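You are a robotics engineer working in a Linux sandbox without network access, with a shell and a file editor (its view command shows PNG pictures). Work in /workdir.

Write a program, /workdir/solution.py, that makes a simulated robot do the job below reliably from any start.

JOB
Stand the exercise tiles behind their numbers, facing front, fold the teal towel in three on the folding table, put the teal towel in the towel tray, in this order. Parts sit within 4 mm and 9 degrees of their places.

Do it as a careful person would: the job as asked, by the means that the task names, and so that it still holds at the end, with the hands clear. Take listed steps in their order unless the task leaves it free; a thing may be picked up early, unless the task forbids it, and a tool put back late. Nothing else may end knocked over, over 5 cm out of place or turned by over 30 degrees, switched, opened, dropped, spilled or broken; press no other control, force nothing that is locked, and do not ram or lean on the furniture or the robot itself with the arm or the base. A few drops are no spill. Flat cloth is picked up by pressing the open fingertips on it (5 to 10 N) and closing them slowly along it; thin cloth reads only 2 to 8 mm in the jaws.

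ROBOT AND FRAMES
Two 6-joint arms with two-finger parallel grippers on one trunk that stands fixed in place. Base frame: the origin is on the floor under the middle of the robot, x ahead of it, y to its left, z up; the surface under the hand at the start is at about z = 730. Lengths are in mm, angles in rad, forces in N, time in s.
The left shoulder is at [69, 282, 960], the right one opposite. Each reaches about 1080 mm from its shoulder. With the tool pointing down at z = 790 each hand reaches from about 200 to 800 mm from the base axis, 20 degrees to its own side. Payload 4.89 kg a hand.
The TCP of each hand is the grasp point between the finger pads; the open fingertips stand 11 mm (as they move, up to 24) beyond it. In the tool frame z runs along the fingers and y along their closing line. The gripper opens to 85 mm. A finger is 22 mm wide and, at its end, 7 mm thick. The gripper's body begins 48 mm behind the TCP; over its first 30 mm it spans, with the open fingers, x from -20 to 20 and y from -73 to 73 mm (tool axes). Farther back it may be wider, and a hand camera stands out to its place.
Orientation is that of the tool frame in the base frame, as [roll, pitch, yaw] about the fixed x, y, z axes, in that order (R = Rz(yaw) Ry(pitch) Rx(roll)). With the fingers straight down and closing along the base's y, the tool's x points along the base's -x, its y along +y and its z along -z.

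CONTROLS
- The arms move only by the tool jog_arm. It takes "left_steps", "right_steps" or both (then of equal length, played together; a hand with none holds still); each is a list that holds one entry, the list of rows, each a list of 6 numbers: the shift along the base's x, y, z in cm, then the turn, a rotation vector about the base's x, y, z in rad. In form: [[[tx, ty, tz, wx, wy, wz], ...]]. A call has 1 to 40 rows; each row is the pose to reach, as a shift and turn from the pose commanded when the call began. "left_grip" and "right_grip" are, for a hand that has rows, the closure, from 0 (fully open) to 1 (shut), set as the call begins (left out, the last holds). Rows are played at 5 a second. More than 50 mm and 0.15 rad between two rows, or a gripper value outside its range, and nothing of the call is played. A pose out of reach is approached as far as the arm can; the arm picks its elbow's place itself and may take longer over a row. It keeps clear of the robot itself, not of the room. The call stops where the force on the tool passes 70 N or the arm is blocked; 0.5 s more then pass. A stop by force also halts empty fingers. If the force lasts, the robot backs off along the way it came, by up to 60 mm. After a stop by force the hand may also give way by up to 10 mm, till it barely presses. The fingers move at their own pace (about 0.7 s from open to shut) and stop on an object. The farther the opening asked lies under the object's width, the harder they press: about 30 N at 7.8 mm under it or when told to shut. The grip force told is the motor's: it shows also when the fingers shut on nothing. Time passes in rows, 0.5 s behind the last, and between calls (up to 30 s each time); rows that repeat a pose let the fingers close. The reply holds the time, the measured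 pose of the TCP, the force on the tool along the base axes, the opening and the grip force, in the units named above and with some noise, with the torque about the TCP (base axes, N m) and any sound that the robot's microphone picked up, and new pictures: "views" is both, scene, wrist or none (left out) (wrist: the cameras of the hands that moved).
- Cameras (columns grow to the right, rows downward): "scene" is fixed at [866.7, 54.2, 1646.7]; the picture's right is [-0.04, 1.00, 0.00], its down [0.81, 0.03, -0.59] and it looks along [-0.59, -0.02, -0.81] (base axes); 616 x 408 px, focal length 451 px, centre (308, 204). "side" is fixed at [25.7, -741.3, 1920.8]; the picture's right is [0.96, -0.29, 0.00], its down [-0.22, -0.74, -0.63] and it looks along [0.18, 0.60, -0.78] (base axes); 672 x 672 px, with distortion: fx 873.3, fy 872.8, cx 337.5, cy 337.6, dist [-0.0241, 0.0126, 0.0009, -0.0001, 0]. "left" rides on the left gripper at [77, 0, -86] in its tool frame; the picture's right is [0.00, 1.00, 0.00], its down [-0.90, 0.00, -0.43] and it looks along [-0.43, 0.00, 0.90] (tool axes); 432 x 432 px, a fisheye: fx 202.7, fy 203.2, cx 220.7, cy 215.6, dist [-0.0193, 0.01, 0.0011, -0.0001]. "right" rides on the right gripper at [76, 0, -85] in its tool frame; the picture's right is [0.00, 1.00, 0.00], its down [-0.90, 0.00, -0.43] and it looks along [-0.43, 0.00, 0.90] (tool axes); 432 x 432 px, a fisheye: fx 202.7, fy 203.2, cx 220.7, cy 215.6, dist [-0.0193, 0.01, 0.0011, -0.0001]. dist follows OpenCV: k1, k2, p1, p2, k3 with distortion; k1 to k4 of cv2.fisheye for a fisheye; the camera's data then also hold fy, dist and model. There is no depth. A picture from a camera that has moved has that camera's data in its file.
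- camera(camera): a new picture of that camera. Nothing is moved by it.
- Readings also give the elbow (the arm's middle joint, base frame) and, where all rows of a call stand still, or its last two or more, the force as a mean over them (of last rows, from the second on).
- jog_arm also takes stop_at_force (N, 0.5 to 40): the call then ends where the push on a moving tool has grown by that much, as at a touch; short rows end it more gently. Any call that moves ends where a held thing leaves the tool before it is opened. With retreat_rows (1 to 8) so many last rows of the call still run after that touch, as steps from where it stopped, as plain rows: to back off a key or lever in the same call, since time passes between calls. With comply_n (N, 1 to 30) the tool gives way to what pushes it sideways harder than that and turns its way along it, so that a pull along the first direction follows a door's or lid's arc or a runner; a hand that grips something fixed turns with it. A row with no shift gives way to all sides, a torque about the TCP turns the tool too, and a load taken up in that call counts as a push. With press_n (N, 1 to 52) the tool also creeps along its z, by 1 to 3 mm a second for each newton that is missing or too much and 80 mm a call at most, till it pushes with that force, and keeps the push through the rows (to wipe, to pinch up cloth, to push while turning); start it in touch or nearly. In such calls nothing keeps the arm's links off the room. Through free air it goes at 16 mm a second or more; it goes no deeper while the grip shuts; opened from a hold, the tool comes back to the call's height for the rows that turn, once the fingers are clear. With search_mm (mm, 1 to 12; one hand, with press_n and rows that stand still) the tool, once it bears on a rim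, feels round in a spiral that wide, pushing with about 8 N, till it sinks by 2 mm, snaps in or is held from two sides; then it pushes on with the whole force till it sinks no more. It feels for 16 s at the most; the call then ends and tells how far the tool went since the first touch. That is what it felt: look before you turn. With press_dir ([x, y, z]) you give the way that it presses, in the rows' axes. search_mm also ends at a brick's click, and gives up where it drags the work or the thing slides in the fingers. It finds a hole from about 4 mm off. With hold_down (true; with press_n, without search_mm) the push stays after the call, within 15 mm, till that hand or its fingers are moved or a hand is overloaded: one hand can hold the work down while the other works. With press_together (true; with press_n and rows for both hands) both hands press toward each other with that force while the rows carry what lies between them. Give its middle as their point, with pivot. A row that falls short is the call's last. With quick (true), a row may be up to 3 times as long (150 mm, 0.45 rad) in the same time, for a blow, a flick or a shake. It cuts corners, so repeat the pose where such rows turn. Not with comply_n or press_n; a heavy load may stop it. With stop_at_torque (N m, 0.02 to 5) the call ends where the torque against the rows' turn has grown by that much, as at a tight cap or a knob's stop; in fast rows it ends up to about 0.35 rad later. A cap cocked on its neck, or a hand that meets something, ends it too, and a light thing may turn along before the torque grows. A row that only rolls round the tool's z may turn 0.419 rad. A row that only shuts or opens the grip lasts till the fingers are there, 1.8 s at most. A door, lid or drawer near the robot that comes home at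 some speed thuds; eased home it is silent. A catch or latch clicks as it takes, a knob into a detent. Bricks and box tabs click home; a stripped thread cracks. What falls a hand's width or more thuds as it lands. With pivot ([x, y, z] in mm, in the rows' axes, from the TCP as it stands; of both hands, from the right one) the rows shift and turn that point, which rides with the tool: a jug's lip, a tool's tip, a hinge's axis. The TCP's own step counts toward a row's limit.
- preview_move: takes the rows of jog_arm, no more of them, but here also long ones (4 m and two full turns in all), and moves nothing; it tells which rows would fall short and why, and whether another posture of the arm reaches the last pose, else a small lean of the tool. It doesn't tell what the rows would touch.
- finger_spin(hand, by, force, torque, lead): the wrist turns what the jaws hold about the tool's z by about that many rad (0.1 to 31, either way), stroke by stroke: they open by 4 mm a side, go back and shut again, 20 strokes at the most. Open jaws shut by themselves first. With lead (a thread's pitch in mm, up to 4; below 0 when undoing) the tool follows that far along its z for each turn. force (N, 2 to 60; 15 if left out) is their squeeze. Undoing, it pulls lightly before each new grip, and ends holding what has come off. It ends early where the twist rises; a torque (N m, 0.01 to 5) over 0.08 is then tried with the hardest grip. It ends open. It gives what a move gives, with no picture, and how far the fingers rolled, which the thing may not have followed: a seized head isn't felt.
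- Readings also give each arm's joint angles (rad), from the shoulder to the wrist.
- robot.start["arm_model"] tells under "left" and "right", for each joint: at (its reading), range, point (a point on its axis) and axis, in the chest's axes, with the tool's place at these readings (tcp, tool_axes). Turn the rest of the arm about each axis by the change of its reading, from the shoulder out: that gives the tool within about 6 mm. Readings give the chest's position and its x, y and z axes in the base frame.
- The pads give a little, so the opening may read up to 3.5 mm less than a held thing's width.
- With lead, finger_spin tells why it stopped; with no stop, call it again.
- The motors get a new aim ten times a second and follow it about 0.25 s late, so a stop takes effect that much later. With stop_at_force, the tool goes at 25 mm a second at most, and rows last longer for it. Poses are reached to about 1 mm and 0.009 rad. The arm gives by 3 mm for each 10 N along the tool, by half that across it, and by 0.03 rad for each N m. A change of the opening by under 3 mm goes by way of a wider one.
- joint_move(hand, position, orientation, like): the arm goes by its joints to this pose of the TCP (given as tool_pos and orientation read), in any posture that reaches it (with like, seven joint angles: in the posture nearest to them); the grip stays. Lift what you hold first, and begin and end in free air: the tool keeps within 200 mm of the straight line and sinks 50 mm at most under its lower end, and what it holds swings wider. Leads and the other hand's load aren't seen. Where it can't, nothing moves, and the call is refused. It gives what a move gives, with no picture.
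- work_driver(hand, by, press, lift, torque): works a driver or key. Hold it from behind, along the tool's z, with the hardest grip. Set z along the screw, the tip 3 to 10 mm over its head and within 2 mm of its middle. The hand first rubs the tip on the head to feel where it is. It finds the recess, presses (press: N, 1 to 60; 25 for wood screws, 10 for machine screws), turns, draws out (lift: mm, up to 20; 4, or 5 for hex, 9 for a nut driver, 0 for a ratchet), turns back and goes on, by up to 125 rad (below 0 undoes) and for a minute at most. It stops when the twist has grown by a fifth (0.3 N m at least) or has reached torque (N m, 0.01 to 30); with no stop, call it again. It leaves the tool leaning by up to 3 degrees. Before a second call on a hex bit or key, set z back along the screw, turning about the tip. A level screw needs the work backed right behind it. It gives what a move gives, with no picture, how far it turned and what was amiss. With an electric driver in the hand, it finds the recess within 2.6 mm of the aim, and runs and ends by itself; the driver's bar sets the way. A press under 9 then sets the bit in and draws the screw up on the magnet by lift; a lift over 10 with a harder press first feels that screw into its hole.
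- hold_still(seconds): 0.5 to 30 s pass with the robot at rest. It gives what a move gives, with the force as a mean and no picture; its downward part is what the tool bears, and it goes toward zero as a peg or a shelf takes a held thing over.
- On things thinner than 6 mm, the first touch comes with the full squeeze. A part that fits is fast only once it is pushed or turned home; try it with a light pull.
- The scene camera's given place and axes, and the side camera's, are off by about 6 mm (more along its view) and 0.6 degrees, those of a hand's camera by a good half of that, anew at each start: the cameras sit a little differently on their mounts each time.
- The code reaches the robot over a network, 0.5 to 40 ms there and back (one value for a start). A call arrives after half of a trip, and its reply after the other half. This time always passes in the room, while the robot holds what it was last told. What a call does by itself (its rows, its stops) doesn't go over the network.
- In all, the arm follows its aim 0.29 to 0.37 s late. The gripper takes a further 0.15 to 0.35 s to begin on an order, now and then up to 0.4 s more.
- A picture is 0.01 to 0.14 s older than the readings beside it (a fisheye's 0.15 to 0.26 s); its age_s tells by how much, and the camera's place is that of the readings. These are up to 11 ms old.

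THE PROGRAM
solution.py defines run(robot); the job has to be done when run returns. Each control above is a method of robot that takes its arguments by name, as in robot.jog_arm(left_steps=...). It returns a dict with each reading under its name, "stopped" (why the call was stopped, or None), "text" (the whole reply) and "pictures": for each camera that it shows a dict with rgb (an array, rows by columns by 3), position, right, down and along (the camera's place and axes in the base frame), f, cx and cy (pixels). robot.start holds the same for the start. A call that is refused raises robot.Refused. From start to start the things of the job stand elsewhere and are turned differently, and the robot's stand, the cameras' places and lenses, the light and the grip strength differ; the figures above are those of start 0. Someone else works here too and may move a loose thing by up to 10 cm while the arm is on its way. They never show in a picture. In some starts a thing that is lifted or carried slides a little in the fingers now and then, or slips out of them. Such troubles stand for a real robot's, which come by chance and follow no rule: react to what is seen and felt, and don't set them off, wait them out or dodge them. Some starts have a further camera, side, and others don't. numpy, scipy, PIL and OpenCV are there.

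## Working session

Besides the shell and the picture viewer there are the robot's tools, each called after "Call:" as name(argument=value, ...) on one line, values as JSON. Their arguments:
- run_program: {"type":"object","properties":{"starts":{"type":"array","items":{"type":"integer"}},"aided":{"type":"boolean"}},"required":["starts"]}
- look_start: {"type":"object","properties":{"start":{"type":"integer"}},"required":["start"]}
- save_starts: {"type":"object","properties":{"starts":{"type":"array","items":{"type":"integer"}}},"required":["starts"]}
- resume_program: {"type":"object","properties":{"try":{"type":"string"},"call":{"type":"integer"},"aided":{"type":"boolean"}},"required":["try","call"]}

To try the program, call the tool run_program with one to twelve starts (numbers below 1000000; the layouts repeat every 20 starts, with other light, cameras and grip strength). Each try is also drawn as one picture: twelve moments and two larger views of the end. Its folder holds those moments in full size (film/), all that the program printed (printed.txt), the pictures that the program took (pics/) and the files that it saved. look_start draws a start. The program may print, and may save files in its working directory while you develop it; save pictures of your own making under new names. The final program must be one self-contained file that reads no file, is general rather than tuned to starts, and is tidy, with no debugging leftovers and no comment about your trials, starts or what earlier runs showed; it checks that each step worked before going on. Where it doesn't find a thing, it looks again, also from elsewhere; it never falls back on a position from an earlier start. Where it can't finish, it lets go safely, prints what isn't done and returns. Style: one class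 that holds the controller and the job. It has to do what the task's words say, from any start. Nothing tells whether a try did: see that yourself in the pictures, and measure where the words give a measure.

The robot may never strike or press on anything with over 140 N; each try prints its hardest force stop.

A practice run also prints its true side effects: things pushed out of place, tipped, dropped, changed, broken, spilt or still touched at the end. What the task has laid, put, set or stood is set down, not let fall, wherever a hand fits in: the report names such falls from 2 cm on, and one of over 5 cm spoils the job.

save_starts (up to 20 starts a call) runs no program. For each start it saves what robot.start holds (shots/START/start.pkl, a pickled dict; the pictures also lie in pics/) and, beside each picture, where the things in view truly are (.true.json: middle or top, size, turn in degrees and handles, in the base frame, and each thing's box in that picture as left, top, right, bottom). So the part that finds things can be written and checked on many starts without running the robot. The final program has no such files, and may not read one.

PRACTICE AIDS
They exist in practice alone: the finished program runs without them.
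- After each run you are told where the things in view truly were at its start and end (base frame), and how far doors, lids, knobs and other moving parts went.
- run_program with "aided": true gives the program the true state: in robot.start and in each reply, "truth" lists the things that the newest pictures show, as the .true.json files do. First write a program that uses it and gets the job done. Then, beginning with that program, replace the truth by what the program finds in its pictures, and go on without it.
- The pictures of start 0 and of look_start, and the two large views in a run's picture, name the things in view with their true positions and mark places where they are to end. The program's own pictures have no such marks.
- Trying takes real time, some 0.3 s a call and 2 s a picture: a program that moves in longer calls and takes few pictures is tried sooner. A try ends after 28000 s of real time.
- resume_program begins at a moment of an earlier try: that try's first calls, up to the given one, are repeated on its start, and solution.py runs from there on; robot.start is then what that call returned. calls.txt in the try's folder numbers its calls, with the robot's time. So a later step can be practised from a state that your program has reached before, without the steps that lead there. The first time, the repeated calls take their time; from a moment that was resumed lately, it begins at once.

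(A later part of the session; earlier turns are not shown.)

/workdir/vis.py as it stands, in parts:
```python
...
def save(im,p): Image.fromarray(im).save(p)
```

View /workdir/runs/052_start3052/film.png

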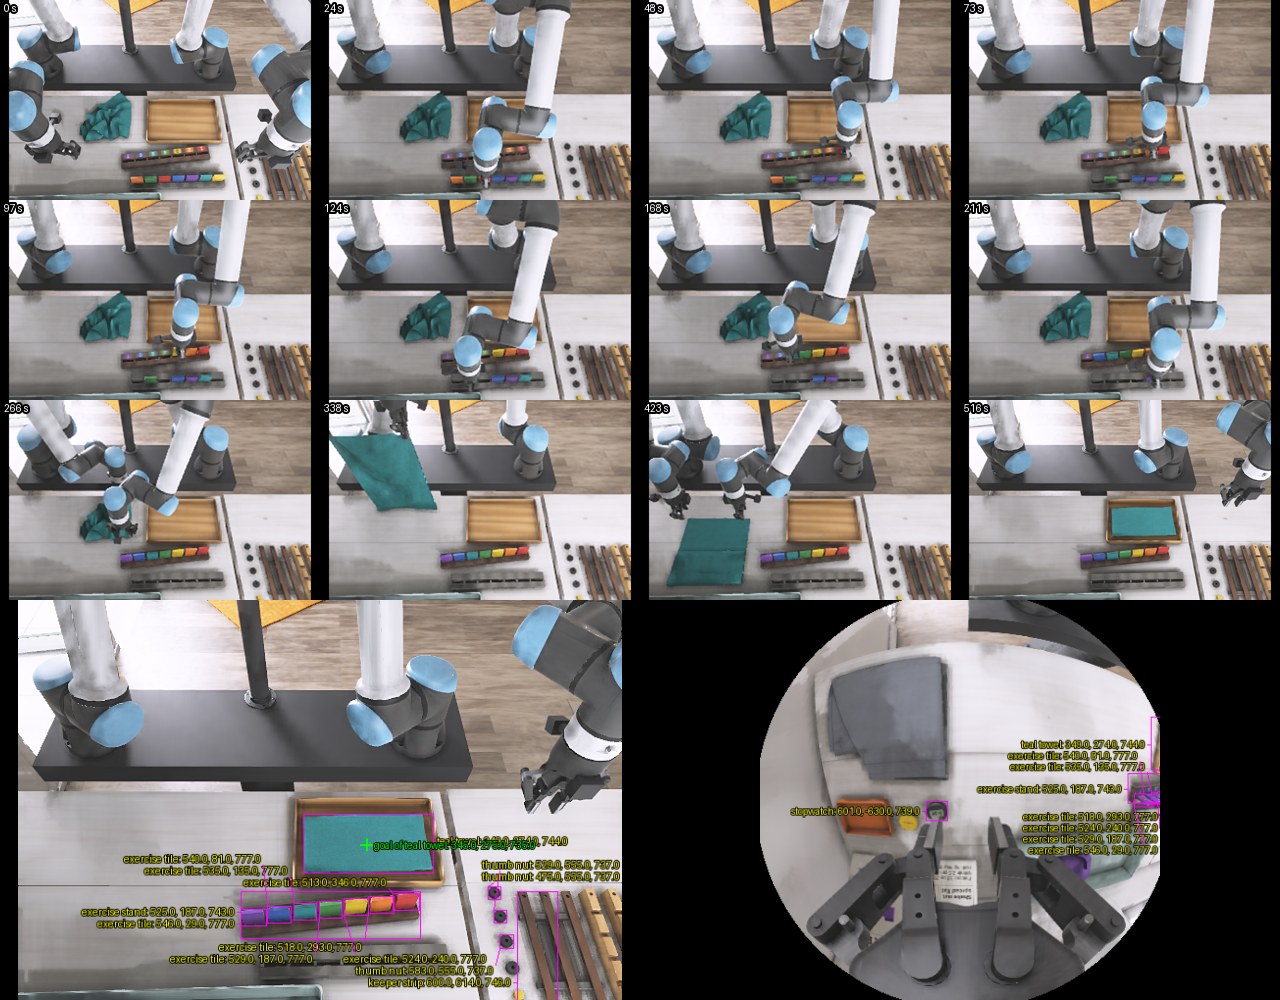

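View /workdir/runs/052_start3001/film.png

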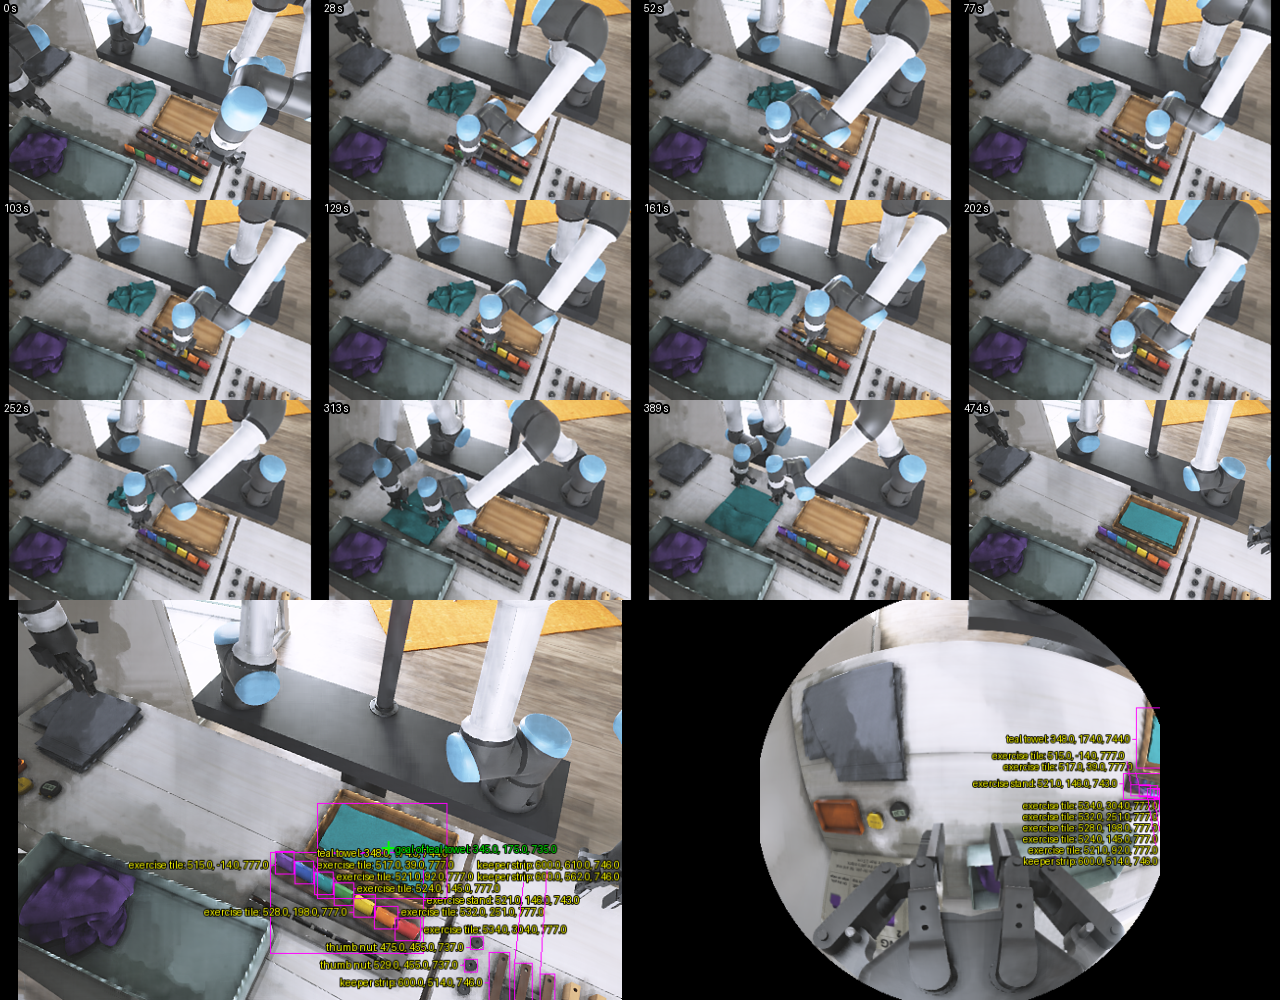

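```bash
cd /workdir && python3 - <<'E'
from PIL import Image, ImageDraw
rows=[('3001',['092','099','118','132']),('3052',['198','222','246','269'])]
W=432
im=Image.new('RGB',(W*4,W*2))
for r,(s,ns) in enumerate(rows):
    for c,n in enumerate(ns):
        p=Image.open(f'runs/052_start{s}/pics/{n}_left.png').convert('RGB')
        ImageDraw.Draw(p).text((4,4),f'{s} {n}',fill='yellow')
        im.paste(p,(c*W,r*W))
im.save('/tmp/longer.png')
E
sed -n 697,768p solution.py; sed -n 78,110p runs/052_start3001/calls.txt | tr '\n' ';'
```

```text
    def held_tile(self, view, number, held):
        """The tile's pose in the tool's frame, from where its top and its foot end in the picture.

        The foot's colour fades in the shade, so a second fit takes its edge against the dark slot.
        """
        top, foot = (np.array([((x, y, z), (np.sign(x), 0, np.sign(z) * 0.5)) for y in (-1.5, -0.5, 0.5, 1.5)])
                     for x, z in ((0.7 - TILE[0] / 2, TILE[2] / 2 - 0.7), (TILE[0] / 2, -TILE[2] / 2)))
        pose = self.from_tool("left", held)
        for image, reaches in ((number, (18, 4)), ("value", (9, 3))):
            ends = [(number, top[:, 0], top[:, 1]), (image, foot[:, 0], foot[:, 1])]
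            fitted, share = self.fit([view], lambda eye: ends, pose, [2, 0.01, 4, 0.001, 0.07, 0.001],
                                     reaches=reaches, faint=0.025)
            pose = fitted if share > 0.7 else pose
        seen = self.in_tool("left", pose)
        return seen if np.linalg.norm(self.foot(seen) - self.foot(held)) > 2.8 else held

    @staticmethod
    def foot(pose):
        return pose[0] - pose[1][:, 2] * TILE[2] / 2

    def feel_into_slot(self, goal, held):
        """Put one corner of the tile in, slide till the other drops, and push it home; True if it went."""
        along, back, _ = goal[1].T
        seat, upright = self.foot(goal), goal[1] @ held[1].T
        leaning = self.turn(back, 5) @ upright
        aim = seat - along * 2.5 - leaning @ self.foot(held)

        def gap():
            return (self.foot(self.from_tool("left", held)) - seat) @ goal[1]

        self.move("left", aim + UP * (SLOT_DEPTH + 6), leaning, step=8, rest=3)
        free = self.force("left")
        self.touch("left", aim + UP * 7, force=2, step=2)
        self.stay(["left"], 3, press_n=3)
        for _ in range(11):
            push = (self.force("left") - free) @ back
            if gap()[2] < 9 or gap()[0] > 3:
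                break
            on_rail = gap()[2] > SLOT_DEPTH - 0.5
            step = back * np.clip(0.6 * push - 0.3 * on_rail * gap()[1], -0.8, 0.8) + along * (0.3 if on_rail else 1.0)
            self.move("left", self.place("left") + step, step=1, press_n=3, exact=False)
        if gap()[2] < SLOT_DEPTH - 5:
            below = self.foot(self.from_tool("left", held)) * [1, 1, 0] + UP * (seat[2] - 5) - along * 0.8
            self.touch("left", below - upright @ self.foot(held), upright, step=2.5)
        return gap()[2] < 5

    def set_tile(self, number, held):
        """Stand the held tile in its slot; True if it went in."""
        if number in self.loose:
            self.fly("left", *self.over(self.slot(number), held), CLEAR + 40, step=25, rest=3)
        else:
            self.carry_tile(self.slot(number), held)
        for _ in range(6):
            if not self.holds("left"):
                raise self.Slipped("the fingers are empty")
            if number + 1 in self.tiles and self.in_place(number + 1, self.tiles[number + 1]):
                self.move("left", self.place("left") + UP * 30, step=15, rest=3)  # the neighbour hides the foot
            view = self.look("left")
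            stand, share = self.fit([view], self.label_outline(range(number, min(number + 3, 7))),
                                    self.stand, [3, 3, 0.01, 0.001, 0.001, 0.003])
            if share < 0.5:
                self.move("left", self.place("left") + UP * 90)
                self.find_stand()
                self.fly("left", *self.over(self.slot(number), held), CLEAR + 40, rest=3)
                continue
            self.stand, held = stand, self.held_tile(view, number, held)
            if self.feel_into_slot(self.slot(number), held):
                return True
            self.move("left", self.place("left") + UP * 15, step=8, rest=0)
            self.move("left", *self.over(self.slot(number), held), step=8, rest=3)
        self.set_aside("left", number, self.stand[1], held)
        return False
78 123.3 s jog_arm;79 126.6 s jog_arm;80 126.6 s camera;81 128.5 s jog_arm;82 129.9 s jog_arm;83 131.2 s jog_arm;84 132.4 s jog_arm;85 133.7 s jog_arm;86 134.9 s jog_arm;87 136.2 s jog_arm;88 137.4 s jog_arm;89 138.7 s jog_arm;90 140.0 s jog_arm;91 141.2 s jog_arm;92 142.7 s jog_arm;93 143.9 s jog_arm;94 144.9 s jog_arm;95 146.6 s jog_arm;96 146.6 s camera;97 148.2 s jog_arm;98 149.9 s jog_arm;99 151.1 s jog_arm;100 152.4 s jog_arm;101 153.8 s jog_arm;102 155.3 s jog_arm;103 156.8 s jog_arm;104 158.4 s jog_arm;105 160.3 s jog_arm;106 161.4 s jog_arm;107 163.6 s jog_arm;108 163.6 s camera;109 165.5 s jog_arm;110 165.5 s camera;
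```

View /tmp/longer.png

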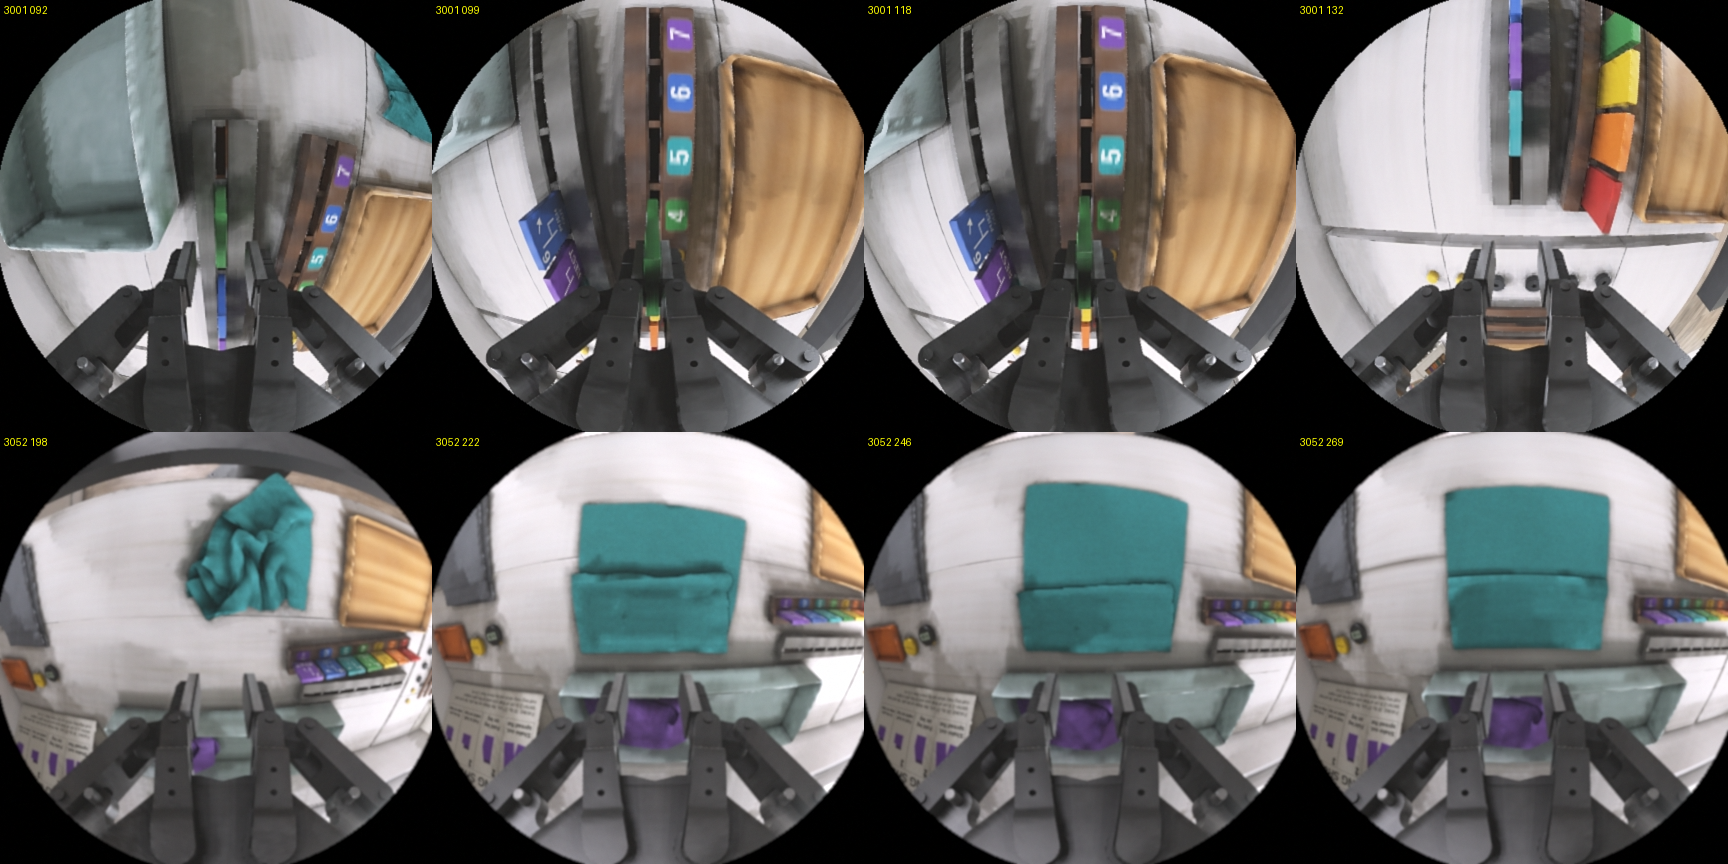

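```bash
cd /workdir && for d in runs/052_start*; do python3 - "$d" <<'E'
import sys
d=sys.argv[1]
L=[l.split() for l in open(d+'/calls.txt')]
first=next(int(l[0]) for l in L if l[3]=='preview_move')
cams=[int(l[0]) for l in L if l[3]=='camera']
t=[c for c in cams if c<first]
print(d[-4:],'tile-phase looks',len(t),'gaps',[b-a for a,b in zip(t,t[1:])],'| towel looks',len(cams)-len(t),'previews',sum(l[3]=='preview_move' for l in L))
E
done; cmp solution.py runs/052_start3001/solution.py && echo "solution.py identical to the tried one"
```

```text
3001 tile-phase looks 32 gaps [2, 2, 2, 2, 2, 2, 6, 11, 2, 6, 12, 2, 6, 12, 2, 6, 16, 12, 2, 6, 12, 2, 6, 10, 2, 6, 13, 2, 2, 2, 2] | towel looks 16 previews 6
3025 tile-phase looks 31 gaps [2, 2, 2, 2, 2, 2, 6, 11, 2, 6, 11, 2, 6, 11, 2, 6, 12, 2, 6, 12, 2, 6, 11, 2, 6, 12, 2, 2, 2, 2] | towel looks 16 previews 6
3052 tile-phase looks 32 gaps [2, 2, 2, 2, 2, 2, 6, 13, 2, 6, 11, 2, 6, 13, 2, 6, 13, 2, 6, 13, 2, 6, 13, 2, 6, 11, 2, 2, 2, 2, 2] | towel looks 19 previews 8
3073 tile-phase looks 32 gaps [2, 2, 2, 2, 2, 2, 6, 11, 2, 6, 11, 2, 6, 11, 2, 6, 11, 2, 6, 11, 2, 6, 11, 2, 6, 13, 2, 2, 2, 2, 2] | towel looks 16 previews 6
3094 tile-phase looks 32 gaps [2, 2, 2, 2, 2, 2, 6, 10, 2, 6, 10, 2, 6, 8, 2, 6, 12, 2, 6, 11, 2, 6, 12, 2, 6, 10, 2, 2, 2, 2, 2] | towel looks 16 previews 6
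3116 tile-phase looks 31 gaps [2, 2, 2, 2, 2, 2, 6, 11, 2, 6, 11, 2, 6, 12, 2, 6, 11, 2, 6, 11, 2, 6, 11, 2, 6, 12, 2, 2, 2, 2] | towel looks 16 previews 6
3138 tile-phase looks 32 gaps [2, 2, 2, 2, 2, 2, 6, 14, 2, 6, 12, 2, 6, 11, 2, 6, 11, 2, 6, 13, 2, 6, 12, 2, 6, 12, 2, 2, 2, 2, 2] | towel looks 16 previews 6
3159 tile-phase looks 32 gaps [2, 2, 2, 2, 2, 2, 6, 8, 2, 6, 10, 2, 6, 12, 2, 6, 13, 2, 6, 11, 2, 7, 12, 2, 6, 12, 2, 2, 2, 2, 2] | towel looks 16 previews 6
3160 tile-phase looks 31 gaps [2, 2, 2, 2, 2, 2, 6, 11, 2, 6, 13, 2, 6, 13, 2, 6, 8, 2, 6, 11, 2, 6, 12, 2, 6, 11, 2, 2, 2, 2] | towel looks 16 previews 6
3182 tile-phase looks 32 gaps [2, 2, 2, 2, 2, 2, 6, 11, 2, 6, 11, 2, 6, 12, 2, 6, 10, 2, 6, 11, 2, 6, 13, 2, 6, 12, 2, 2, 2, 2, 2] | towel looks 16 previews 6
3207 tile-phase looks 32 gaps [2, 2, 2, 2, 2, 2, 6, 11, 2, 6, 12, 2, 6, 12, 2, 6, 10, 2, 6, 13, 2, 6, 12, 2, 6, 14, 2, 2, 2, 2, 2] | towel looks 16 previews 6
3229 tile-phase looks 32 gaps [2, 2, 2, 2, 2, 2, 6, 12, 2, 6, 9, 2, 6, 12, 2, 6, 12, 2, 6, 11, 2, 6, 11, 2, 6, 12, 2, 2, 2, 2, 2] | towel looks 16 previews 6
solution.py identical to the tried one
```

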